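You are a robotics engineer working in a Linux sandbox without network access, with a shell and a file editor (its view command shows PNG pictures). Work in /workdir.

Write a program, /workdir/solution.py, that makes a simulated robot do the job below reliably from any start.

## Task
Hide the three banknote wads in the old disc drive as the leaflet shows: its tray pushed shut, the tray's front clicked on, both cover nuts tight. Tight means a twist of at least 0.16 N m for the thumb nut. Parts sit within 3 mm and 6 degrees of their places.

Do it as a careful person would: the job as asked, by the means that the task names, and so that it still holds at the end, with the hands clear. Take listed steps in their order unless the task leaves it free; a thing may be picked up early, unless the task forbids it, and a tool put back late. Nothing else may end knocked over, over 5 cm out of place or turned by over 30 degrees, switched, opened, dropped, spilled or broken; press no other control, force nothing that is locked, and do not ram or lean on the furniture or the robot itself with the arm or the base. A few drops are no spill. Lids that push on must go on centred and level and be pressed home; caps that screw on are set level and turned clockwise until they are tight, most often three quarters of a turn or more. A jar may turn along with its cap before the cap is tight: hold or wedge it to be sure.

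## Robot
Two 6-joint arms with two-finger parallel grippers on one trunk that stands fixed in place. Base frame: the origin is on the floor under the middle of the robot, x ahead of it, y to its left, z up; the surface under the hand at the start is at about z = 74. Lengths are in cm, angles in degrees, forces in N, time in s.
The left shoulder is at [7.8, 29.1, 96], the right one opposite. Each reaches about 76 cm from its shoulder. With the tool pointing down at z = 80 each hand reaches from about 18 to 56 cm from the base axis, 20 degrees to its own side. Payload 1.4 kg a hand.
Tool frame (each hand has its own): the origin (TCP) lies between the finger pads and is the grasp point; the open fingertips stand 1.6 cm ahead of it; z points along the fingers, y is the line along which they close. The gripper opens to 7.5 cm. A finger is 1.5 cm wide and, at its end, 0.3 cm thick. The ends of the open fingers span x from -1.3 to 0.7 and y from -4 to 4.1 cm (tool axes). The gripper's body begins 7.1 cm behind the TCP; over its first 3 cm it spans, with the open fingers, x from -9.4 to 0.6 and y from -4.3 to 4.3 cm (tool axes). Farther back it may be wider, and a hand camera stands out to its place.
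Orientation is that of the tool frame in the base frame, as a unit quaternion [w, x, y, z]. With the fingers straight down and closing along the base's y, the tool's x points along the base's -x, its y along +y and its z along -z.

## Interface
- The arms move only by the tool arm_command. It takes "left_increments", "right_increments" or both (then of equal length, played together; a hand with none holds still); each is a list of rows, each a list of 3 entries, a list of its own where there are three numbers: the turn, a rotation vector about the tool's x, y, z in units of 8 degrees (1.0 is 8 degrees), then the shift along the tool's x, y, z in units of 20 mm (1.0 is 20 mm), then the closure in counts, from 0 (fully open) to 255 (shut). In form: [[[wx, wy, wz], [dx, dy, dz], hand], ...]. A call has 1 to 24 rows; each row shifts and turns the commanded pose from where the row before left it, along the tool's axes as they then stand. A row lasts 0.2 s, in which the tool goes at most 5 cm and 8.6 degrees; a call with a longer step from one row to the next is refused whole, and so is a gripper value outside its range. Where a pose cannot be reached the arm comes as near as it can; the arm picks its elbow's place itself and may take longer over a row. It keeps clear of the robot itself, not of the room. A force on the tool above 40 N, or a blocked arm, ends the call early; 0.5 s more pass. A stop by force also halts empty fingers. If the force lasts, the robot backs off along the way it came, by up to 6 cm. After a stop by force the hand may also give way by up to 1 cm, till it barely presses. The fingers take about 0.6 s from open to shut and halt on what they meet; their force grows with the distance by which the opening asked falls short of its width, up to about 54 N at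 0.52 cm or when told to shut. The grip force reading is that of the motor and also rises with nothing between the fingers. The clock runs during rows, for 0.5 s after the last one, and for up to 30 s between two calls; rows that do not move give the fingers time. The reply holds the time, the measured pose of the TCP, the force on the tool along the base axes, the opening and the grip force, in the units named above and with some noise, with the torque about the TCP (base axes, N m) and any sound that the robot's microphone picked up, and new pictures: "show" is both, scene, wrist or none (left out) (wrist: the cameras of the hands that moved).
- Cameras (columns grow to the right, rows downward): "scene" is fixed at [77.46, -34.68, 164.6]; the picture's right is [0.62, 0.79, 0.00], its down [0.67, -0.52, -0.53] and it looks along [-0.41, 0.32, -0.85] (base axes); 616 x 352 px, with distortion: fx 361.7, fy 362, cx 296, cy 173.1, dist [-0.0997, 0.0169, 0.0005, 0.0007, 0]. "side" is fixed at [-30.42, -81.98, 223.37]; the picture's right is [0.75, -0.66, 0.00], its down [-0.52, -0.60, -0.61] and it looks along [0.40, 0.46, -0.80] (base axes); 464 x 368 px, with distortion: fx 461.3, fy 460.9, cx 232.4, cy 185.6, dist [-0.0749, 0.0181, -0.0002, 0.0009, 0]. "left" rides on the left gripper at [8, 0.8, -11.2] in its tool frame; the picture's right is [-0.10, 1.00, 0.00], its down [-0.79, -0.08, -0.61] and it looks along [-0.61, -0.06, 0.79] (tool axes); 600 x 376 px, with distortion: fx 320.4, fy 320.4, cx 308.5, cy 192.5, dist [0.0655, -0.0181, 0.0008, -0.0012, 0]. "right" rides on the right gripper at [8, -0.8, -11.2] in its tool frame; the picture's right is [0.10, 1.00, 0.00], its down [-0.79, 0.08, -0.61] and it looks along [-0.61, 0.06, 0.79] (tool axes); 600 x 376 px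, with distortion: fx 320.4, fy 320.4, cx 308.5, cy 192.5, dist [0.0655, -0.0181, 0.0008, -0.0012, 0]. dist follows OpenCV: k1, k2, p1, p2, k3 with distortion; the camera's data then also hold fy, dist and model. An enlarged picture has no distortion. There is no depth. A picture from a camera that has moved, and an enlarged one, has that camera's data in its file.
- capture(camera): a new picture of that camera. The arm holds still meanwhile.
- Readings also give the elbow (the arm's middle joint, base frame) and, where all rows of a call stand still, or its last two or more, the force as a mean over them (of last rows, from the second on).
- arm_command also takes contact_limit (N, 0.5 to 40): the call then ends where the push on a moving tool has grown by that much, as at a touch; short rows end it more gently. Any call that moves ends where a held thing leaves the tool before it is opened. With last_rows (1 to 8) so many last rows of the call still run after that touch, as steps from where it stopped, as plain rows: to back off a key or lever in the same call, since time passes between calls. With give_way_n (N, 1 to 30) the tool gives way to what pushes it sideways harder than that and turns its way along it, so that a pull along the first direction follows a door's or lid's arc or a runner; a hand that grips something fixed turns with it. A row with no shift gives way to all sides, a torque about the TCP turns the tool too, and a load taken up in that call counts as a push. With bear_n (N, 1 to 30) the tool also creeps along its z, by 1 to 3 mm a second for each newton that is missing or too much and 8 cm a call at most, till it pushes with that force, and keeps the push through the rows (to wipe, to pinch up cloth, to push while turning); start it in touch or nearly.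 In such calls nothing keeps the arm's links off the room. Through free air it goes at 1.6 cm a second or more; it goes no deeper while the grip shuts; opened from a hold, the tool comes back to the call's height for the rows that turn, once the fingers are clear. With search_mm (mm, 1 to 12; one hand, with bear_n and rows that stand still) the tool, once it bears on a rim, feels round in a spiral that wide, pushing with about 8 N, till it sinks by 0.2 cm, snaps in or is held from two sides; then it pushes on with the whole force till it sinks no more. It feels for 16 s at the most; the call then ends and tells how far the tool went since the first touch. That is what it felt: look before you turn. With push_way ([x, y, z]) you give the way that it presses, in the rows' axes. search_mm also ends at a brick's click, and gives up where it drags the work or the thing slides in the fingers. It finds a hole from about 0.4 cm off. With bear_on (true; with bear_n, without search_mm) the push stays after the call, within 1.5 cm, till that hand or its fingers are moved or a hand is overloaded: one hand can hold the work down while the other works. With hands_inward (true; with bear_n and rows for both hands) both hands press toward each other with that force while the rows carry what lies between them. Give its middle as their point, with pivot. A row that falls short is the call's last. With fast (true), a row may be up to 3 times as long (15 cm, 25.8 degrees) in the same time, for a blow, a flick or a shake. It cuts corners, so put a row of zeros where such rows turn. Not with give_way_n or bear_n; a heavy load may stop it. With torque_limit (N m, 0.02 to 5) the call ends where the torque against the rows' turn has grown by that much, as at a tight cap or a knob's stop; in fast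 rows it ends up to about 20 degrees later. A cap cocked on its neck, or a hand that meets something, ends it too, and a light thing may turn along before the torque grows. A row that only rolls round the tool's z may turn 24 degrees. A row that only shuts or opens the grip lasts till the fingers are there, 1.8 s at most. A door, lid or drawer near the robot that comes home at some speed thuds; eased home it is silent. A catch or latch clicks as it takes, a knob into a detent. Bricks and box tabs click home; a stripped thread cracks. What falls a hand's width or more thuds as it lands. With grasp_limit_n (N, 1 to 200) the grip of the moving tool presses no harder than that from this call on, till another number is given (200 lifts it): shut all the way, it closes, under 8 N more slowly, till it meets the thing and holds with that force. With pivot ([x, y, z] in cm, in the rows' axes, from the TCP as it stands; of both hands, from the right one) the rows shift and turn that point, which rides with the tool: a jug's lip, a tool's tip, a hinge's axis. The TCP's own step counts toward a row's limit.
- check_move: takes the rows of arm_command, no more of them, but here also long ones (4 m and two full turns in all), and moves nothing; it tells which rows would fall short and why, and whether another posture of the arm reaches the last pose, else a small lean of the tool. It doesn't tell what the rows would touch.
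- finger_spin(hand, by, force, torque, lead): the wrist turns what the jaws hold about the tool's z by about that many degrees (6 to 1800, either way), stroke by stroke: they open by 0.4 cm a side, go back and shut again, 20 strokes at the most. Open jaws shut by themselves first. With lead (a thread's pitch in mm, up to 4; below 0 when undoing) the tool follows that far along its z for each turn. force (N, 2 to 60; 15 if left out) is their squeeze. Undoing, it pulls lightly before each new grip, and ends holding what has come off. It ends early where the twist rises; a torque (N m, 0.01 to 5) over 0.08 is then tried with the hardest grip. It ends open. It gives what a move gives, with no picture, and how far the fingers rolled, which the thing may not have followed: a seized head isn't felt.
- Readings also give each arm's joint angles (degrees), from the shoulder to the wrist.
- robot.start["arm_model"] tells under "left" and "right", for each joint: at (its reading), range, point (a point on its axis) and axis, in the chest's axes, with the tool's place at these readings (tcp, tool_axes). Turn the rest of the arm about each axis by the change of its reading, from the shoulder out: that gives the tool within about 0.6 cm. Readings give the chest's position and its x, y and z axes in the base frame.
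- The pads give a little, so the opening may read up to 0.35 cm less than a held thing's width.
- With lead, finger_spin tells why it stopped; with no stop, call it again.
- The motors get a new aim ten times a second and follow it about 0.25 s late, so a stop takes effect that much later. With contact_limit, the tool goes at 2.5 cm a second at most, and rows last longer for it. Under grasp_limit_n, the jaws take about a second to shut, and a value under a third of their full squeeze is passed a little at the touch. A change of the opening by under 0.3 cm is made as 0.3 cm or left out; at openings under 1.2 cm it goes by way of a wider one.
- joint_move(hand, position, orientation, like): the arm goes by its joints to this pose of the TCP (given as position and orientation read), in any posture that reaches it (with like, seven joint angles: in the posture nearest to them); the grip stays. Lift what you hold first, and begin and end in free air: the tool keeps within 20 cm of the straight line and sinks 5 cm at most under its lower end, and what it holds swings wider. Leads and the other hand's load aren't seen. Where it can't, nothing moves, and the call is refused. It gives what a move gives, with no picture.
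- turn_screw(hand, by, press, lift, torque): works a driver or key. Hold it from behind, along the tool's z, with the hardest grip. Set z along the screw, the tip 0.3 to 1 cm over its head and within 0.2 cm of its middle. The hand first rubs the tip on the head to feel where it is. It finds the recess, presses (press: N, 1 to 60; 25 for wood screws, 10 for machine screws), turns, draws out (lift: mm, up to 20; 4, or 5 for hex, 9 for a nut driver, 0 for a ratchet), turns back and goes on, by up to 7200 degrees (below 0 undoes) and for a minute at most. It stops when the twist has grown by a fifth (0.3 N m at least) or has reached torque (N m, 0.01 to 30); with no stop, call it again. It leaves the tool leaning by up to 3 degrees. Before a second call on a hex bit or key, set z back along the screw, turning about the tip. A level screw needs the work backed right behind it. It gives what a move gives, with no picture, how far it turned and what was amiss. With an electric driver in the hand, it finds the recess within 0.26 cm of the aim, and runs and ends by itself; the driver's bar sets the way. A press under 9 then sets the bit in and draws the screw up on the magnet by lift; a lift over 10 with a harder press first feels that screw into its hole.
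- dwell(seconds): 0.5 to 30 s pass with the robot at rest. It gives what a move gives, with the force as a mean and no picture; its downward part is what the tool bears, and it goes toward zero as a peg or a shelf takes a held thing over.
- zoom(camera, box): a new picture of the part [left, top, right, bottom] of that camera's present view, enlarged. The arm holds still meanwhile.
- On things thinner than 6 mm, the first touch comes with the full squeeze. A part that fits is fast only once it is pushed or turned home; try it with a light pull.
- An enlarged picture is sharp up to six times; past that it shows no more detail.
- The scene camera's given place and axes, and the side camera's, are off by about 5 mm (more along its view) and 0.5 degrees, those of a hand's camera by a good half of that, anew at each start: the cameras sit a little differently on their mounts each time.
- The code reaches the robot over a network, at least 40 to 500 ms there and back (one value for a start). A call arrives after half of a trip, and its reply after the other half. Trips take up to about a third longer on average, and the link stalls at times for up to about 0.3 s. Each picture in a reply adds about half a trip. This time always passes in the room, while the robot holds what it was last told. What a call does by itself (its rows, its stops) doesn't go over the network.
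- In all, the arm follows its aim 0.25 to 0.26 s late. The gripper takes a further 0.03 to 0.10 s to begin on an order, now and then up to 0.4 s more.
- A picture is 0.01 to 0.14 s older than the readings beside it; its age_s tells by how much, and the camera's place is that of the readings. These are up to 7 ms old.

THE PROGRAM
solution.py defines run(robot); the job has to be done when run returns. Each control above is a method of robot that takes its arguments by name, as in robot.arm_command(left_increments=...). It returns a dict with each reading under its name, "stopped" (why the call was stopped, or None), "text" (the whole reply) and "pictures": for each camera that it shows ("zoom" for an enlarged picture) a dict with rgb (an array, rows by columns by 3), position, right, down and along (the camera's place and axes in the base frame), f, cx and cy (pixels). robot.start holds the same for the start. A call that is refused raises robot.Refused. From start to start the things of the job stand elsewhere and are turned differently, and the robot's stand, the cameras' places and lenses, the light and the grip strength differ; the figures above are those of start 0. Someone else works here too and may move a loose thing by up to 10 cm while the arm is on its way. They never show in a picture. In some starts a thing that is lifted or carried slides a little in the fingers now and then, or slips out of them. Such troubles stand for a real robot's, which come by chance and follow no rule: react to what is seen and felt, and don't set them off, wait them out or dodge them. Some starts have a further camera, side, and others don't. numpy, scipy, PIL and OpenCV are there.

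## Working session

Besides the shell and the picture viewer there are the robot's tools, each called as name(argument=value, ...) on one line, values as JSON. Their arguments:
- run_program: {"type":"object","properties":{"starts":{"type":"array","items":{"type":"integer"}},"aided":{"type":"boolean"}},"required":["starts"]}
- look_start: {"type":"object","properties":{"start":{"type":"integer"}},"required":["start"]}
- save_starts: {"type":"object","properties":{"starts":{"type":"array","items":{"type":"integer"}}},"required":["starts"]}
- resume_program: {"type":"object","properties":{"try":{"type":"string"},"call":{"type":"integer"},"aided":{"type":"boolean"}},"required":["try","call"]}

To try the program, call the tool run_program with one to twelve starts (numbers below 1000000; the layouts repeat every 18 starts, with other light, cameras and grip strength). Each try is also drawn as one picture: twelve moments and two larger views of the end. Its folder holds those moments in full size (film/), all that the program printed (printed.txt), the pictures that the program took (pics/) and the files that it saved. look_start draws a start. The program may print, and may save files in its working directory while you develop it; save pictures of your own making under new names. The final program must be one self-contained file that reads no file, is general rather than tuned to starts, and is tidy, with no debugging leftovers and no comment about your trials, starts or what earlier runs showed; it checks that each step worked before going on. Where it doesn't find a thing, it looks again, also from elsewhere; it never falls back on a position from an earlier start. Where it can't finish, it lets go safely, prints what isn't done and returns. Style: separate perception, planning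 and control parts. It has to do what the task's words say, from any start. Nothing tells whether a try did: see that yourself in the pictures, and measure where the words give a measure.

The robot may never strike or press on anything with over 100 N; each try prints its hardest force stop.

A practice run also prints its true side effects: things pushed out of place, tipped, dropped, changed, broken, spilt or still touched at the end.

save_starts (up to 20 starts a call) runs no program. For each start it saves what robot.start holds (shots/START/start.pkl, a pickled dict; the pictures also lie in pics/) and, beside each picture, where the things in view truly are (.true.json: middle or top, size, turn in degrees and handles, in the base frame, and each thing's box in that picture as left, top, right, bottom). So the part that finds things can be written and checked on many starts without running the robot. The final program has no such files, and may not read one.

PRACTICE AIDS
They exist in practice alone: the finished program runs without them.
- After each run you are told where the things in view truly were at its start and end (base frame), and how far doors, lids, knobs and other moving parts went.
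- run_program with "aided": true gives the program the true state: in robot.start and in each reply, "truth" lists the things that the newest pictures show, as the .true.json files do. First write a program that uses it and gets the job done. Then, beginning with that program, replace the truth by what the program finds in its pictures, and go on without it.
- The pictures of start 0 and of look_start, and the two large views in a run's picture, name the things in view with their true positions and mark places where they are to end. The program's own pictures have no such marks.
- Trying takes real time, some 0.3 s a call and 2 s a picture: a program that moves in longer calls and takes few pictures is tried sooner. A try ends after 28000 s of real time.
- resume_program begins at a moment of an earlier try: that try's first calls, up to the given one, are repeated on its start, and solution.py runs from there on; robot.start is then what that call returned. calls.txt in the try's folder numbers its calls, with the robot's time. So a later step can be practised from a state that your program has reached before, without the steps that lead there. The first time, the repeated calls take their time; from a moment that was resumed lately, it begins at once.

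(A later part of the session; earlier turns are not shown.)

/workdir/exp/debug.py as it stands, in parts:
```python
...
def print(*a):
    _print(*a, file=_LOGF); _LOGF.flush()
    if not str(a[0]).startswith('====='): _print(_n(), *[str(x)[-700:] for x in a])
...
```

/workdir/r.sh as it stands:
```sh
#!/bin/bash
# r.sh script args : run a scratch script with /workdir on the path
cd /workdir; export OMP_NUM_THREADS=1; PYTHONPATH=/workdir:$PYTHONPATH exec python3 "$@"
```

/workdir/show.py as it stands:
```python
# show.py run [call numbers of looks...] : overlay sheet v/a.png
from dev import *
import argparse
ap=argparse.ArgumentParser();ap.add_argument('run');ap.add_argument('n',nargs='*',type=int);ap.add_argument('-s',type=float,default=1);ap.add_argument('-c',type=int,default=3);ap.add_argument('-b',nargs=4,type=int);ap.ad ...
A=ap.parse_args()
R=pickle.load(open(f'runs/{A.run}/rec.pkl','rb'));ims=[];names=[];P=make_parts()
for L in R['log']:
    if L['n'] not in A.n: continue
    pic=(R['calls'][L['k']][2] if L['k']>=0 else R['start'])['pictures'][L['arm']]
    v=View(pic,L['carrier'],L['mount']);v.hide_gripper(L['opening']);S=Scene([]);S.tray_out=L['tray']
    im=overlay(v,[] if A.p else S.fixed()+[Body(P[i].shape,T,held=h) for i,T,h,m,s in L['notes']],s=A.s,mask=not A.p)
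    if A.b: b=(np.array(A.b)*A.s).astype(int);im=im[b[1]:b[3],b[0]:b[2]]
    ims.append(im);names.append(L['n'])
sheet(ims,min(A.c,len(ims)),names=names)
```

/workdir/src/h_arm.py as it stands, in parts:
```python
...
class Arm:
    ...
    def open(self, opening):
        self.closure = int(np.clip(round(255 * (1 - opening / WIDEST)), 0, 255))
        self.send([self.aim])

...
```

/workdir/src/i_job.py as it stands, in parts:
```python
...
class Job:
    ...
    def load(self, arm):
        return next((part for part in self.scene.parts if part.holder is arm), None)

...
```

```bash
cd /workdir; awk '$1>=640 && $1<=706' runs/050_start161/log.txt | grep -v round_up | cut -c1-220; echo; awk '$1>=764 && $1<=805' runs/050_start151/log.txt | grep -v round_up | cut -c1-220
```

```text
 645      wring [-5.06  8.45  4.54] 0.36 -> 0.41 (19) twist 0.49
 648  screw_on thumb nut
 648    start_thread thumb nut
 648      fetch thumb nut
 648        transfer thumb nut -> (<right p35 h90 w2.3> [5.20 8.70 4.38 y-30.0 t0.0] True) (0) 
 648        pick thumb nut <right p35 h90 w2.3>
 651          look right 0.69 [-0.01  0.15  0.07  0.39 -0.08  0.16] wad:0.03/11 front:0.71/95 cover:0.71/30 nut:0.76/32[-15.53 -18.68 0.00 y0.0 t0.0]
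 653          look right 0.58 [ 0.08  0.01  0.02  0.1  -0.15 -0.05] wad:0.00/12 card:0.03/26 front:0.67/69 cover:0.51/7 nut:0.81/35[-15.53 -18.68 0.02 y0.0 t0.0]
 655          settle [-15.53 -19.31 3.79 y90.0 t145.0] 0.15 -> None (1) [ 0.11  0.09  0.13  0.   -0.51  0.14]
 657          look right 0.57 [-0.02 -0.01 -0.   -0.    0.06 -0.06] wad:0.00/13 card:0.08/34 front:0.72/73 cover:0.68/20 nut:0.81/33[-15.51 -18.69 0.03 y0.0 t0.0]
 659          settle [-15.51 -19.32 2.00 y90.0 t145.0] 0.09 2.00 -> None (2) [ 0.02 -0.01  0.05 -0.04 -0.35 -0.04]
 660          shut 60 -> None (1) (2.25, 55.0)
 662          look right 0.60 [-0.    0.03  0.02  0.03 -0.02  0.08] wad:0.00/12 card:0.20/24 front:0.68/92 cover:0.83/33 nut:0.25/2 nut*:0.82/24[-15.18 -18.81 2.61 y0.0 t0.8]
 662        pick  -> True (14) 
 662      fetch  -> [5.20 8.70 4.38 y-30.0 t0.0] (14) 
 662      line_up thumb nut [5.20 8.70 4.38 y-30.0 t0.0]
 665        look right 0.75 [ 0.01 -0.06 -0.04 -0.01 -0.01  0.05] cover:0.79/28 nut:0.82/32 nut*:0.83/24[5.23 9.02 7.68 y-29.5 t0.7]
 666        settle [4.92 8.24 8.51 y60.0 t145.6] 0.15 1.16 3 -> None (1) [ 0.05 -0.04 -0.09  0.12 -0.11 -0.14]
 667        look right 0.76 [-0.05  0.07  0.07  0.03 -0.01  0.09] cover:0.79/38 nut:0.84/36 nut*:0.86/24[4.95 8.68 6.72 y-29.8 t0.5]
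 668        settle [4.93 8.25 7.55 y60.0 t145.8] 0.15 1.16 3 -> None (1) [ 0.08 -0.03 -0.24  0.19 -0.2  -0.25]
 669        look right 0.75 [-0.01  0.03  0.04  0.05  0.01  0.  ] cover:0.76/38 nut:0.77/34 nut*:0.82/24[5.08 8.76 5.25 y-29.8 t0.6]
 681  regroup 
 682  screw_on thumb nut
 682    start_thread thumb nut
 682      fetch thumb nut
 682        place_aside thumb nut -> [-13.00 11.00 0.01 y-120.0 t0.0] (0) 
 682        set_down thumb nut [-13.00 11.00 0.01 y-120.0 t0.0]
 685          look right FAILED 0.07 [ 0.  0.  0. -0. -0.  0.] nut*:0.80/20[-12.12 11.62 5.84 y-119.7 t2.5]
 685  regroup 
 687    look right FAILED 0.09 [0. 0. 0. 0. 0. 0.] nut*:0.78/21[-12.14 11.35 6.54 y-120.3 t2.5]
 687    get_bearings 
 688      STOPPED stopped in row 7 (right hand): the held thing left the tool; the commanded pose is now the measured one
 688  regroup 
 689    get_bearings 
 690      find_board 
 691      find_board  -> [38.74 -6.75 74.80 y16.0 t0.0] (1) 
 692      look left 0.00 [ 0.  0.  0. -0. -0. -0.] 
 693      look right 0.57 [ 0.28  0.01 -0.03  0.05  0.06  0.27] front:0.67/20 cover:0.47/28
 693  screw_on thumb nut
 693    recover thumb nut
 693      view_from [[-14.57 -11.75   0.  ] [-14.57  14.25   0.  ] [ -5.9  -11.75   0.  ] [ -5.9   14.25   0.  ]] [-19.89   1.25  24.14] None
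 696        look right FAILED 0.39 [ 0.  0.  0. -0. -0.  0.] 
 696  regroup 
 697    get_bearings 
 698      find_board 
 699      find_board  -> [38.70 -6.82 74.80 y16.2 t0.0] (1) 
 700      look left 0.00 [ 0.  0.  0.  0. -0. -0.] 
 701      look right 0.64 [ 0.28  0.27 -0.03  0.14  0.05 -0.33] front:0.71/18 cover:0.48/13
 701  screw_on thumb nut
 701    recover thumb nut
 701      view_from [[-14.57 -11.75   0.  ] [-14.57  14.25   0.  ] [ -5.9  -11.75   0.  ] [ -5.9   14.25   0.  ]] [-19.89   1.25  24.14] None
 703        look right FAILED 0.37 [0. 0. 0. 0. 0. 0.] 
 703  regroup 
 704    get_bearings 
 705      find_board 
 706      find_board  -> [38.70 -6.81 74.80 y16.1 t0.0] (1) 

 769        lower [5.09 8.54 6.67 y60.0 t150.5] 0 0.06 -> 0.25 (15) [-0.15 -0.08 -0.25 -0.34  0.53  0.05]
 779        is_tied  -> False (2) 
 779      try_thread  -> False (25) 
 780      look right 0.73 [-0.03  0.05 -0.01 -0.02 -0.04  0.14] cover:0.73/24 nut*:0.85/28[5.67 9.07 5.42 y-77.8 t1.3]
 780      place_aside thumb nut -> [-13.00 -1.00 0.01 y-0.0 t0.0] (0) 
 780      set_down thumb nut [-13.00 -1.00 0.01 y-0.0 t0.0]
 782        look right 0.81 [ 0.05 -0.11 -0.06 -0.22 -0.04 -0.19] cover:0.87/54 nut:0.77/14 nut*:0.86/28[-13.14 -1.13 1.76 y-0.1 t0.6]
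 783        settle [-13.03 -1.29 2.58 y90.0 t150.2] 0.15 1.16 3 -> None (1) [ 0.03 -0.02 -0.07  0.44 -0.15  0.07]
 791        lower [-13.03 -1.29 1.63 y90.0 t150.2] 0 0.50 -> 0.25 (8) [-0.03 -0.04 -0.25 -0.23 -0.22 -0.12]
 791        release thumb nut [-13.00 -1.00 0.01 y-0.0 t0.0]
 792          STOPPED stopped in row 1 (right hand): the force on the tool passed its limit at 40 N (the readings are from after the stop); the commanded pose is now the measured one
 792  regroup 
 793  screw_on thumb nut
 793    start_thread thumb nut
 793      fetch thumb nut
 793        transfer thumb nut -> (<left p5 h-150 w2.3> [5.20 8.70 4.38 y60.0 t0.0] True) (0) 
 793        pick thumb nut <left p5 h-150 w2.3>
 798          look left 0.84 [ 0.06 -0.   -0.04 -0.02 -0.07  0.23] front:0.69/6 cover:0.91/24 nut:0.82/31[-12.98 -0.71 0.06 y0.1 t0.2]
 800          look left 0.85 [-0.04 -0.01 -0.02  0.01  0.03 -0.04] cover:0.92/23 nut:0.89/35[-12.95 -0.70 0.07 y0.1 t0.1]
 801          settle [-12.87 -0.65 3.80 y-149.9 t174.9] 0.15 -> None (0) [ 0.07  0.03 -0.09 -0.08  0.05 -0.16]
 803          look left 0.85 [ 0.    0.01 -0.02  0.03  0.    0.07] cover:0.92/23 nut:0.89/38[-12.94 -0.69 0.08 y0.1 t0.2]
 804          settle [-12.85 -0.64 2.01 y-149.9 t174.9] 0.09 2.00 -> None (1) [ 0.06  0.04  0.03 -0.41 -0.15  0.24]
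 805          shut 60 -> None (1) (2.26, 50.8)
```

```bash
cd /workdir; cat src/h_arm.py
```

```text
# ======================================================================================================================
# Control
# ======================================================================================================================

class Mishap(Exception):
    """Something went otherwise than planned; the step is taken up again from what is then seen."""


class Arm:
    """Moves one arm along joint paths and knows where its tool truly is.

    Each joint's aim leads by the joint's friction. Commands are relative, so the aim is only reckoned; what the arm
    falls short by in free air, through drift or a load, goes to correct the reckoning.
    """

    PLAY = np.array([0.36, 0.85, 0.6, 0.37, 0.42, 0.38])
    ONSET = np.array([0.18, 0.05, 0.19, 0.22, 0.13, 0.15])
    EFFORT = np.array([0.24, 0.1, 0.24, 0.09, 0.07, 0.03])
    WEIGHTS = np.array([1, 1, 0.6, 0.14, 0.14, 0.2])
    STIFFNESS = np.radians([80, 80, 80, 40, 10, 10])

    def __init__(self, robot, name, world):
        start = robot.start
        chest = pose(start["chest position"], np.transpose(start["chest axes"]))
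        self.robot, self.name = robot, name
        self.kinematics = Kinematics(start["arm_model"][name], chest)
        self.filter = PoseFilter(self.kinematics, inverse(world))
        self.snapped, self.barred = False, []
        self._read(start)
        self.aim, self.closure = self.joints, 0

    def _read(self, reply):
        w, *vector = reply[self.name + "_orientation"]
        self.read_pose = pose(reply[self.name + "_position"], Rotation.from_quat([*vector, w]).as_matrix())
        self.joints = self.kinematics.solve(self.read_pose)
        self.opening, self.reply = reply[self.name + "_opening"], reply
        self.snapped |= "snap" in str(reply.get("heard"))

    @property
    def lean(self):
        return np.clip((self.aim - self.joints) / self.PLAY, -1, 1)

    @property
    def tool(self):
        return self.filter.tool(self.joints, self.lean)

    def jacobian(self, point=(0, 0, 0)):
        """The motion of a point of the tool, along the world's axes, for one degree of each joint."""
        return adjoint(pose(R=self.tool[:3, :3]) @ pose(-np.array(point))) @ self.kinematics.jacobian(self.joints)

    def send(self, aims, pace=1.0, **options):
        """Commands these joint aims one after the other."""
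        if np.min(aims, axis=0)[2] < min(self.kinematics.straight_elbow + 7, self.aim[2] - 1):
            raise self.impasse("the pose is out of reach")
        poses, moving = [self.kinematics.forward(self.aim)], abs(np.subtract(aims, self.aim)).max() > 0.5
        for aim in np.clip(aims, *(self.kinematics.limits + (0.7, -0.7)).T):
            twist = twist_between(poses[-1], self.kinematics.forward(aim))
            count = int(max(np.linalg.norm(twist[:3]) / 3.5, np.linalg.norm(twist[3:]) / 7) / pace) + 1
            poses += list(self.kinematics.forward(np.linspace(self.aim, aim, count + 1)[1:]))
            self.aim = aim
        twists = [twist_between(a, b) for a, b in zip(poses, poses[1:])]
        rows = [[list(twist[3:] / 8), list(twist[:3] / 2), self.closure] for twist in twists]
        for first in range(0, len(rows), 24):
            self._read(self.robot.arm_command(**{self.name + "_increments": rows[first:first + 24]}, **options))
            stopped, short = self.reply["stopped"], "out of reach" in self.reply["text"]
            if stopped or short:
                self.aim = self.joints
            if stopped or (short and moving):
                raise Mishap(stopped) if stopped else self.impasse("the arm fell short")

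    def impasse(self, reason):
        """A mishap that makes later plans keep away from the present posture."""
        self.barred.append(self.joints)
        return Mishap(reason)

    def lead(self, step):
        """How far ahead of a joint its aim must lie for it to make this step."""
        return self.PLAY * np.tanh(step / self.ONSET)

    def _adapt(self, wanted, most):
        """Takes a share of what the joints are short of off the reckoned aim, more of a large lag. Returns the change."""
        size = np.linalg.norm(self.WEIGHTS * (self.jacobian() @ (wanted - self.joints)))
        change = (self.joints - wanted) * np.clip(size - 0.1, 0.25, most) / max(1.0, size)
        self.aim = self.aim + change
        return change

    def follow(self, tools, pace=1.0, free=True, **options):
        """Goes through these tool poses as far as it reaches; free tells that nothing is touched at their end."""
        postures = self.kinematics.solve(self.kinematics.forward(self.filter.joints(np.array(tools))), bend=12)
        aims, drift = [], 0.0
        for step, posture in zip(np.diff(np.vstack([self.joints, postures]), axis=0), postures):
            drift = 0.5 * drift + step
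            aims.append(posture + self.lead(drift))
        self.send(aims, pace, **options)
        if free:
            self._adapt(postures[-1], 0.8)

    def glide(self, target, pace=1.0):
        self.follow(line(self.tool, target, 1.5 * pace), pace)

    def nudge(self, offset, wrench=np.zeros(6)):
        """A small move along the world's axes with a force (N) and a torque (N m). Returns the posture meant."""
        J = self.jacobian()
        weighted = J * self.WEIGHTS[:, None]
        effort = self.EFFORT * np.exp(-np.linalg.norm(offset * self.WEIGHTS) / 0.4)
        step = np.linalg.solve(weighted.T @ weighted + np.diag(effort ** 2 + 1e-6), weighted.T @ (offset * self.WEIGHTS))
        torques = self.jacobian(PAD_MIDDLE).T @ np.r_[np.degrees(wrench[:3]) / 100, wrench[3:]]
        wanted = self.joints + step
        self.send([wanted + self.lead(step) + torques / self.STIFFNESS])
        return wanted

    @staticmethod
    def aside(offset, radius):
        """How far an offset moves the rim of a thing with this radius sideways."""
        return np.hypot(np.hypot(*offset[:2]), radius * np.radians(offset[5]))

    def settle(self, target, within=0.06, radius=3.0, tries=10):
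        """Brings the tool to a nearby pose, as closely as it can in so many tries."""
        if np.linalg.norm(offset_between(self.tool, target)[:2]) > 2:
            self.glide(target, 0.5)
        adapted = np.zeros(6)
        for count in range(11):
            offset = offset_between(self.tool, target)
            upright = abs(offset[2]) + radius * np.radians(np.hypot(*offset[3:5]))
            if self.aside(offset, radius) < within and upright < 2.2 * within:
                return
            if count >= tries and np.linalg.norm(offset[:3]) < 0.45:
                return
            if np.linalg.norm(offset[:2]) > 2.5:
                break
            offset[2] = max(offset[2], 0.7 * offset[2] - 0.15)
            adapted += self._adapt(self.nudge(offset), 0.25)
        self.aim = self.aim - adapted
        self.relax()
        raise self.impasse("the hand does not get where it should be")

    def lower(self, target, radius, within=0.08):
        """Sinks toward target in short steps, each only while over it, till it is there or blocked.

        Returns the height that is left.
        """
        stalls, push = 0, np.zeros(6)
        for count in range(24):
            offset = offset_between(self.tool, target)
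            if offset[2] > -0.03 or stalls >= 5:
                break
            over = self.aside(offset, radius) < within * 1.04 ** count
            if stalls:
                push[:3] = *np.clip(0.7 * push[:2] + 6 * offset[:2], -3, 3), -0.4 * stalls
            offset[2] = max(offset[2] - 0.05, -0.3 if over or stalls else -0.02)
            height = self.tool[2, 3]
            self.nudge(offset, push * (stalls > 0))
            if self.tool[2, 3] < height - 0.08:
                stalls = 0
            elif offset[2] < -0.05:
                stalls += 1
        return self.tool[2, 3] - target[2, 3]

    def push(self, target, way, most, stride=0.5):
        """Pushes toward target along a way, harder while nothing yields, up to most newtons or a snap.

        Returns the distance that is left.
        """
        force, way, snapped = 0.0, np.array(way, float), self.snapped
        for _ in range(80):
            offset = offset_between(self.tool, target)
            left = offset[:3] @ way
            if left < 0.03 or force > most or self.snapped != snapped:
                break
            step = min(left, stride)
            offset[:3] -= way * (left - step)
            self.nudge(offset, np.r_[way * force, 0, 0, 0])
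            gone = left - offset_between(self.tool, target)[:3] @ way
            force = max(0.0, force + (1.0 + 0.12 * force) * np.clip(1 - gone / step, -1, 1))
        return left

    def bear(self, target, sink, press, torque=0.0):
        """Steps toward target in all but height, sinking a little, pressing down and twisting clockwise."""
        offset = offset_between(self.tool, target)
        offset[2] = -sink
        self.nudge(offset, np.array([0, 0, -press, 0, 0, -torque]))

    def is_tied(self):
        """Whether what the hand holds stays down under a light pull."""
        start = self.tool
        for pull in (0, 1.5, 2.5, 3):
            self.bear(start, -0.13, -pull)
            if self.tool[2, 3] > start[2, 3] + 0.35:
                return False
        self.relax()
        return True

    def turn_against(self, tools, torque):
        """Goes through these tool poses till the twist against them has grown by torque. Returns whether it did."""
        try:
            self.follow(tools, free=False, torque_limit=torque)
        except Mishap:
            return True
        return self.twist_about(apply(self.tool, PAD_MIDDLE)) > torque + 0.1

    def wring(self, point, enough):
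        """Twists clockwise about the vertical through point, harder and harder. Returns the twist that is withstood."""
        start, angle, twists = self.tool, 0.0, [0.0, 0.0]
        for torque in np.minimum(np.arange(0.25, 0.8, 0.03), 0.55):
            self.bear(flat_pose(*point, angle - 1) @ pose(-point) @ start, 0.02, 2, torque)
            angle = offset_between(start, self.tool)[5]
            twists.append(self.twist_about(point))
            if np.mean(twists[-3:]) > enough or angle < -45:
                break
        return np.mean(twists[-3:])

    def twist_about(self, point):
        """The torque on the tool about the vertical through this point."""
        force, torque = (np.array(self.reply[self.name + kind]) for kind in ("_contact_force", "_wrist_torque"))
        return torque[2] + np.cross(self.tool[:3, 3] - point, self.filter.base[:3, :3] @ force)[2] / 100

    def relax(self):
        self.send([self.joints])

    def open(self, opening):
        self.closure = int(np.clip(round(255 * (1 - opening / WIDEST)), 0, 255))
        self.send([self.aim])

    def shut(self, squeeze):
        self.closure = 255
        self.send([self.aim], grasp_limit_n=squeeze)

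    def picture(self):
        """A picture from the hand's camera, with fresh readings. The joints' leads are eased so that none slips later."""
        self.send([self.aim - 0.5 * self.lean * self.PLAY], show="wrist")
        return self.reply["pictures"][self.name]
```

View /workdir/runs/050_start161/film.png

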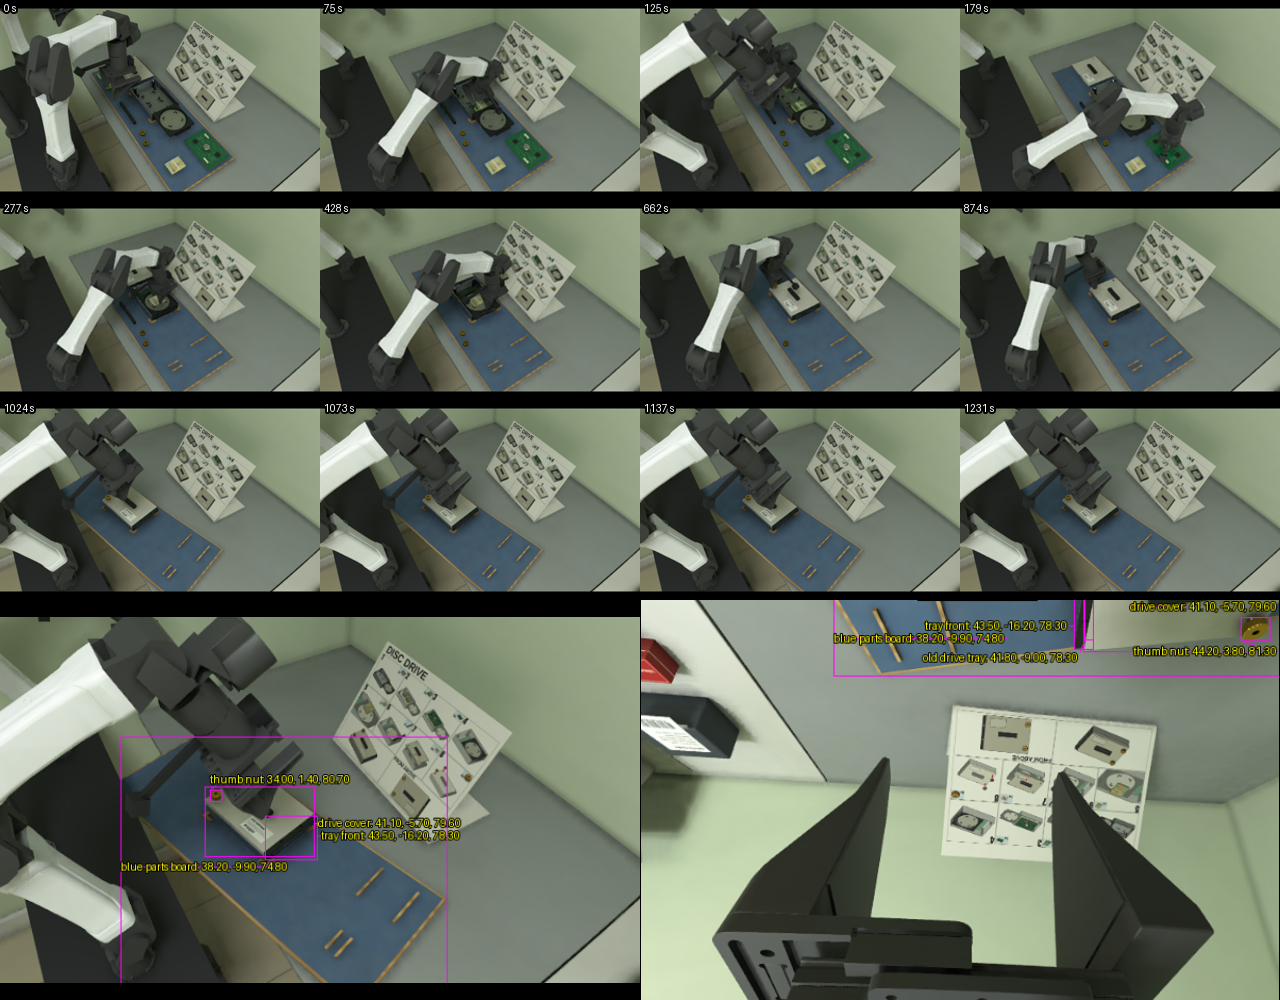

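```bash
cd /workdir; cat > v/p9.py <<'E'
from dev import *
run,a,b=sys.argv[1],int(sys.argv[2]),int(sys.argv[3])
R=pickle.load(open(f'runs/{run}/rec.pkl','rb'))
for n,name,tool,j,aim,op in R['path']:
    if a<=n<=b:
        r=R['calls'][n-1-R['base']][2]
        held=[T for L in R['log'] if L['n']<=n and L['arm']==name for k,T,h,m,s in L['notes'] if h]
        print(n,name,'tool',tool[:3,3],'held',(tool@held[-1])[:3,3] if held else '','F',r[name+'_contact_force'],'T',r[name+'_wrist_torque'],'aim-j',aim-j,op,r.get('heard') or '')
E
./r.sh v/p9.py 050_start161 663 690; echo; ./r.sh v/p9.py 049_start149 719 737; echo; ./r.sh v/p9.py 050_start151 781 794; python3 -c "
import pickle;R=pickle.load(open('/workdir/runs/050_start151/rec.pkl','rb'));print(R['calls'][791][1]);print(R['calls'][791][2]['text']);print(R['calls'][790][2]['text'])"
```

```text
664 right tool [4.93 8.63 9.61] held [5.24 9.12 7.68] F [-0.4, -0.9, -0.7] T [0.0, 0.0, 0.0] aim-j [-0.08  0.38  0.4  -0.37  0.13  0.59] 2.25 
665 right tool [4.91 8.61 9.64] held [5.21 9.08 7.72] F [-1.0, 0.1, 0.3] T [0.03, -0.02, 0.03] aim-j [ 0.04  0.39 -0.13 -0.11  0.12  0.33] 2.25 
666 right tool [4.87 8.28 8.6 ] held [5.15 8.74 6.67] F [2.9, 1.6, 0.6] T [-0.05, 0.02, 0.03] aim-j [-0.35  0.89  0.09 -0.2  -0.25  0.45] 2.25 
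667 right tool [4.74 8.16 8.57] held [5.   8.6  6.65] F [-5.0, -3.4, -0.8] T [-0.02, -0.04, 0.02] aim-j [-0.16  0.37  0.44 -0.86 -0.12  0.26] 2.25 
668 right tool [4.85 8.28 7.8 ] held [5.11 8.73 5.87] F [2.4, 1.3, -0.3] T [-0.01, 0.01, 0.01] aim-j [-0.22  1.25 -0.17 -0.13  0.23  0.39] 2.25 
669 right tool [4.85 8.3  7.13] held [5.09 8.73 5.2 ] F [0.9, 0.3, -0.3] T [0.04, 0.02, 0.02] aim-j [-0.14 -0.17  0.56 -0.07  0.06  0.04] 2.25 
670 right tool [4.73 8.18 7.16] held [4.96 8.6  5.23] F [5.9, 3.0, -0.9] T [-0.04, -0.01, 0.0] aim-j [-0.14 -1.2   0.34 -0.33  0.4   0.18] 2.25 
671 right tool [4.76 8.18 7.22] held [5.   8.6  5.29] F [-5.0, -3.7, -0.8] T [-0.01, -0.04, 0.04] aim-j [-0.04 -1.14  0.22 -0.66  0.16  0.25] 2.25 
672 right tool [4.98 8.32 7.43] held [5.24 8.76 5.51] F [3.9, 2.4, -0.4] T [0.02, 0.03, 0.05] aim-j [-0.02 -1.01  0.11 -0.    0.03  0.09] 2.25 
673 right tool [4.68 8.25 7.29] held [4.92 8.68 5.36] F [-0.3, -1.1, -1.3] T [0.05, 0.01, -0.02] aim-j [-0.09 -0.78 -0.42  0.26  0.37  0.05] 2.25 
674 right tool [5.01 8.2  7.74] held [5.28 8.63 5.82] F [-2.3, -1.3, -1.8] T [-0.01, -0.01, 0.0] aim-j [-0.09 -0.61 -0.16 -0.25  0.06  0.2 ] 2.25 
675 right tool [4.8  8.33 7.47] held [5.06 8.77 5.55] F [1.3, 0.7, 0.7] T [0.0, 0.03, -0.03] aim-j [ 0.03  0.98 -0.62  0.25 -0.1  -0.2 ] 2.25 
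676 right tool [5.34 8.29 8.45] held [5.64 8.73 6.53] F [3.3, 1.8, -0.1] T [-0.05, 0.01, 0.02] aim-j [ 0.02 -0.49  1.53 -1.02  0.25  0.19] 2.25 
677 right tool [4.79 8.24 7.06] held [5.05 8.67 5.13] F [-3.6, -2.3, 0.7] T [-0.04, -0.06, 0.02] aim-j [ 0.06  1.09 -1.47  1.76 -0.61  0.21] 2.2 
678 right tool [4.89 8.06 7.04] held [5.14 8.48 5.11] F [-5.1, -2.4, -3.0] T [-0.04, -0.16, 0.05] aim-j [-0.02 -1.61  0.57 -0.58 -0.43  0.49] 2.2 
679 right tool [4.83 8.15 7.1 ] held [5.09 8.58 5.18] F [2.5, 1.7, -2.7] T [-0.06, -0.09, 0.05] aim-j [ 0.18 -1.11 -0.39  0.22 -0.37  0.32] 2.2 
680 right tool [4.81 8.11 7.07] held [5.06 8.54 5.15] F [-2.8, -0.9, -5.0] T [0.01, -0.05, 0.03] aim-j [ 0.09 -1.26 -0.19 -0.17 -0.29  0.42] 2.2 
681 right tool [4.8  8.17 6.99] held [5.06 8.59 5.07] F [-6.9, -2.1, -2.4] T [0.05, -0.08, 0.04] aim-j [-0.08 -0.07 -0.17  0.26 -0.15 -0.03] 2.2 
682 right tool [4.64 7.87 8.9 ] held [4.86 8.25 6.96] F [-5.2, -2.9, -5.9] T [0.07, -0.09, 0.05] aim-j [ 0.03 -0.41 -2.27  1.75 -0.49  0.44] 2.2 
684 right tool [-12.66  11.86   7.88] held [-12.1   11.62   5.99] F [-0.2, 2.5, 12.7] T [-0.28, 0.17, -0.06] aim-j [-0.29  4.23  2.87 -3.51 -2.31  0.08] 2.17 
685 right tool [-12.6   11.82   7.91] held [-12.12  11.62   5.84] F [-0.6, -1.1, 9.0] T [-0.18, 0.08, -0.02] aim-j [-0.06  3.03  1.4  -1.82 -1.38  0.48] 2.17 
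686 right tool [-12.57  11.53   8.61] held [-12.14  11.33   6.53] F [2.2, 0.4, -7.5] T [0.07, -0.15, 0.03] aim-j [ 0.54 -2.55 -2.66  3.45  1.2   0.11] 2.17 
687 right tool [-12.57  11.55   8.64] held [-12.14  11.35   6.54] F [1.0, -1.0, -6.8] T [0.06, -0.1, 0.0] aim-j [ 0.21 -1.32 -0.87  1.16  0.52 -0.31] 2.17 
689 right tool [-10.34   1.33  20.67] held [-10.2    1.25  18.52] F [0.1, -0.3, 0.2] T [0.02, 0.0, -0.01] aim-j [-0.02  0.06 -0.32  0.37 -0.04 -0.  ] 0.0 
690 right tool [-24.56 -23.03  36.61] held [-24.31 -23.05  34.47] F [1.4, 0.4, 0.9] T [0.0, -0.05, 0.0] aim-j [-0.54 -0.18  0.26  0.55 -0.67 -0.63] 0.0 

719 right tool [4.96 7.98 8.3 ] held [5.31 8.59 6.41] F [4.1, 2.2, -1.0] T [-0.02, -0.01, -0.02] aim-j [ 0.08 -0.54 -0.44  0.18 -0.14  0.03] 2.21 
720 right tool [4.79 8.08 8.06] held [5.12 8.69 6.16] F [-0.3, -0.5, 0.0] T [-0.01, 0.05, 0.0] aim-j [ 0.21  1.08  1.12 -1.27 -0.    0.08] 2.21 
721 right tool [4.93 7.78 7.56] held [5.26 8.38 5.65] F [-6.3, -2.2, 0.0] T [-0.01, -0.05, 0.0] aim-j [ 0.25  0.89  0.59 -0.64  0.04  0.24] 2.21 
722 right tool [4.77 8.14 7.52] held [5.11 8.74 5.61] F [-6.7, -3.4, -0.6] T [0.0, -0.06, 0.02] aim-j [ 0.15  0.36  0.59 -0.71 -0.66  0.18] 2.21 
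723 right tool [4.98 8.25 7.61] held [5.31 8.85 5.71] F [1.4, -0.5, 0.8] T [-0.02, 0.06, 0.04] aim-j [ 0.13 -0.05  0.71 -0.13 -0.21  0.08] 2.21 
724 right tool [4.87 7.96 7.51] held [5.2  8.55 5.61] F [3.3, 2.3, -1.8] T [0.0, -0.02, -0.02] aim-j [-0.   -0.69  0.26  0.32 -0.39 -0.4 ] 2.21 
725 right tool [4.84 8.17 7.35] held [5.17 8.76 5.45] F [-1.3, -0.1, 0.0] T [0.0, 0.01, -0.03] aim-j [ 0.03 -0.15 -0.06  0.12 -0.36 -0.24] 2.21 
726 right tool [4.78 7.97 7.25] held [5.11 8.56 5.35] F [5.7, 3.0, -1.4] T [0.04, 0.03, 0.05] aim-j [-0.03 -0.83 -0.36  0.31 -0.04  0.07] 2.21 
727 right tool [4.91 8.06 7.43] held [5.26 8.65 5.53] F [2.6, 0.6, -0.4] T [-0.04, 0.04, 0.0] aim-j [ 0.02 -1.01  0.07 -0.38 -0.38  0.38] 2.21 
728 right tool [4.79 8.03 7.56] held [5.12 8.62 5.66] F [-0.8, -0.3, -0.7] T [-0.03, -0.02, -0.01] aim-j [ 0.03 -0.81  0.27 -0.48 -0.37  0.23] 2.21 
729 right tool [4.93 8.15 7.58] held [5.27 8.75 5.69] F [2.7, 1.0, 0.3] T [-0.01, -0.02, 0.0] aim-j [ 0.02  0.78  0.01 -0.05 -0.12  0.18] 2.21 
730 right tool [4.78 8.03 7.46] held [5.11 8.63 5.56] F [-2.4, -1.5, -0.6] T [-0.01, -0.05, 0.02] aim-j [ 0.02 -0.18  0.19 -0.06  0.04 -0.03] 2.21 
731 right tool [4.79 8.16 7.55] held [5.12 8.76 5.65] F [3.1, 1.2, -0.7] T [-0.04, 0.05, 0.03] aim-j [-0.01 -0.31 -0.1  -0.33  0.19  0.03] 2.21 
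732 right tool [4.98 8.11 7.56] held [5.32 8.72 5.67] F [2.6, 1.5, -0.6] T [0.03, 0.02, -0.01] aim-j [-0.04  0.26  0.37 -0.14  0.24  0.11] 2.21 
733 right tool [4.61 7.95 7.14] held [4.93 8.54 5.24] F [2.8, 2.0, -0.3] T [-0.01, 0.05, 0.01] aim-j [ 0.06 -0.42 -1.05  0.92  0.02 -0.34] 2.21 
734 right tool [4.95 8.04 7.46] held [5.29 8.64 5.57] F [1.5, -0.4, -2.2] T [0.0, -0.02, -0.02] aim-j [ 0.14 -0.97 -0.4  -0.31  0.26  0.18] 2.21 
735 right tool [4.95 7.86 7.36] held [5.3  8.47 5.47] F [0.5, 0.3, -1.0] T [-0.04, 0.02, -0.01] aim-j [ 0.15  0.02 -0.24  0.06  0.04  0.  ] 2.21 
736 right tool [ 4.9   7.95 10.79] held [5.25 8.56 8.9 ] F [-0.3, 0.1, -1.8] T [0.01, -0.02, -0.02] aim-j [-0.14 -0.7  -1.39  1.21 -0.12 -0.02] 2.21 
737 right tool [ 5.09  8.17 10.15] held [5.45 8.78 8.26] F [-0.3, 0.5, 0.4] T [-0.03, 0.0, -0.04] aim-j [ 0.1   1.15  1.24 -0.71 -0.21  0.08] 2.21 

781 right tool [-13.23  -1.3    3.64] held [-13.21  -1.03   1.86] F [0.1, 1.4, -0.3] T [-0.06, 0.0, -0.02] aim-j [-0.14  0.71  0.43 -0.32 -0.55 -0.6 ] 2.18 
782 right tool [-13.21  -1.28   3.6 ] held [-13.19  -1.01   1.83] F [0.9, 0.0, 0.0] T [-0.03, -0.01, -0.01] aim-j [-0.08  0.28  0.3  -0.16 -0.29 -0.22] 2.18 
783 right tool [-13.06  -1.26   2.65] held [-13.04  -0.99   0.88] F [0.6, 0.0, 1.3] T [-0.09, 0.04, -0.01] aim-j [-0.3   0.58  0.87 -0.56 -0.68 -0.44] 2.18 
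784 right tool [-13.05  -1.21   2.36] held [-13.03  -0.93   0.58] F [0.4, -0.5, 0.5] T [-0.05, -0.01, -0.01] aim-j [-0.36  0.74  0.55 -0.4  -0.57 -0.52] 2.18 
785 right tool [-12.98  -1.37   2.03] held [-12.96  -1.1    0.25] F [-0.9, 0.8, 0.8] T [-0.02, 0.03, -0.03] aim-j [-0.23  0.74  0.56 -0.46 -0.5  -0.47] 2.18 
786 right tool [-12.99  -1.33   1.92] held [-12.97  -1.05   0.14] F [0.6, -0.3, 4.5] T [-0.03, -0.03, -0.05] aim-j [ 0.01  1.15  0.54 -0.72 -0.53 -0.38] 2.18 
787 right tool [-13.    -1.31   1.92] held [-12.98  -1.03   0.14] F [-0.7, -1.2, 4.8] T [0.01, 0.01, -0.01] aim-j [ 0.06  1.31  0.57 -1.01 -0.48 -0.31] 2.18 
788 right tool [-12.9   -1.39   1.9 ] held [-12.88  -1.11   0.13] F [-1.3, -2.4, 5.0] T [0.0, -0.03, -0.04] aim-j [ 0.25  1.4   0.57 -0.8  -0.42 -0.21] 2.18 
789 right tool [-13.07  -1.17   1.92] held [-13.05  -0.88   0.15] F [-2.0, -2.7, 5.4] T [0.0, -0.03, 0.01] aim-j [ 0.46  1.55  0.69 -0.62 -0.99  0.17] 2.18 
790 right tool [-12.94  -1.27   1.9 ] held [-12.92  -0.98   0.13] F [-1.8, -2.2, 6.9] T [0.0, 0.0, -0.01] aim-j [ 0.2   1.57  0.9  -0.63  0.64  0.08] 2.18 
791 right tool [-13.    -1.24   1.88] held [-12.98  -0.95   0.11] F [-1.5, -2.5, 8.4] T [0.07, 0.01, -0.05] aim-j [ 0.35  1.8   0.86 -0.17  0.45  0.03] 2.18 
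793 right tool [-12.95  -1.22  11.02] held [-12.93  -0.92   9.25] F [0.0, -0.3, -1.9] T [0.03, -0.02, -0.02] aim-j [ 0.16 -0.82 -0.68  0.68  0.19  0.23] 3.18 
794 right tool [-14.58 -28.05  37.85] held [-14.12 -28.1   36.11] F [-0.4, 1.0, -2.9] T [-0.02, -0.01, -0.01] aim-j [-0.34 -0.05 -1.06  0.81  0.03  0.27] 3.18 
{'right_increments': [[[np.float64(0.0), np.float64(0.0), np.float64(0.0)], [np.float64(0.0), np.float64(0.0), np.float64(0.0)], 149]]}
time_s: 1447.8
left_position: [28.51, 30.15, 112.43]
left_orientation: [0.282, -0.001, 0.959, 0.002]
left_contact_force: [0.5, 0.3, 0.0]
left_mean force: [0.13, -0.32, -0.16]
left_wrist_torque: [0.04, 0.01, 0.02]
left_opening: 3.77
left_grip_force: 0.1
left_joint angles: [-0.3, -21.1, 0.0, 90.1, 78.3, 90.1, -0.2]
left_elbow: [-1.51, 29.99, 120.59]
right_position: [30.22, -3.52, 76.37]
right_orientation: [-0.162, 0.685, -0.683, -0.196]
right_contact_force: [0.4, 0.5, -0.3]
right_mean force: [-0.99, -1.72, 6.85]
right_wrist_torque: [0.02, -0.03, -0.02]
right_opening: 3.18
right_grip_force: 0.1
right_joint angles: [41.5, 28.7, 0.0, 124.4, 8.5, 66.4, -44.9]
right_elbow: [16.98, -20.29, 119.2]
right joints allow a turn about the tool's z of: [170.0, -70.0]
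chest position: [0.01, 0.0, 96.01]
chest axes: [[1.0, 0.0, 0.0], [0.0, 1.0, 0.0], [0.0, 0.0, 1.0]]
stops so far: 1, the hardest at 40 N
stopped in row 1 (right hand): the force on the tool passed its limit at 40 N (the readings are from after the stop); the commanded pose is now the measured one
time_s: 1446.5
left_position: [28.51, 30.17, 112.43]
left_orientation: [0.282, -0.001, 0.959, 0.002]
left_contact_force: [0.0, -0.1, -0.7]
left_wrist_torque: [0.03, -0.01, 0.0]
left_opening: 3.77
left_grip_force: 0.1
left_joint angles: [-0.3, -21.1, 0.0, 90.1, 78.3, 90.1, -0.2]
left_elbow: [-1.51, 29.99, 120.59]
right_position: [30.29, -3.51, 76.65]
right_orientation: [-0.165, 0.686, -0.682, -0.196]
right_contact_force: [-1.5, -2.5, 8.4]
right_wrist_torque: [0.07, 0.01, -0.05]
right_opening: 2.18
right_grip_force: 51.2
right_joint angles: [41.4, 28.1, 0.0, 124.4, 8.9, 66.5, -45.0]
right_elbow: [16.8, -20.41, 119.28]
right joints allow a turn about the tool's z of: [170.0, -70.0]
chest position: [-0.0, 0.0, 96.01]
chest axes: [[1.0, 0.0, 0.0001], [0.0, 1.0, 0.0], [-0.0001, 0.0, 1.0]]
```

```bash
cd /workdir; ./r.sh show.py 050_start161 667 669 685 693 696 701 -p
```

```text
(no output)
```

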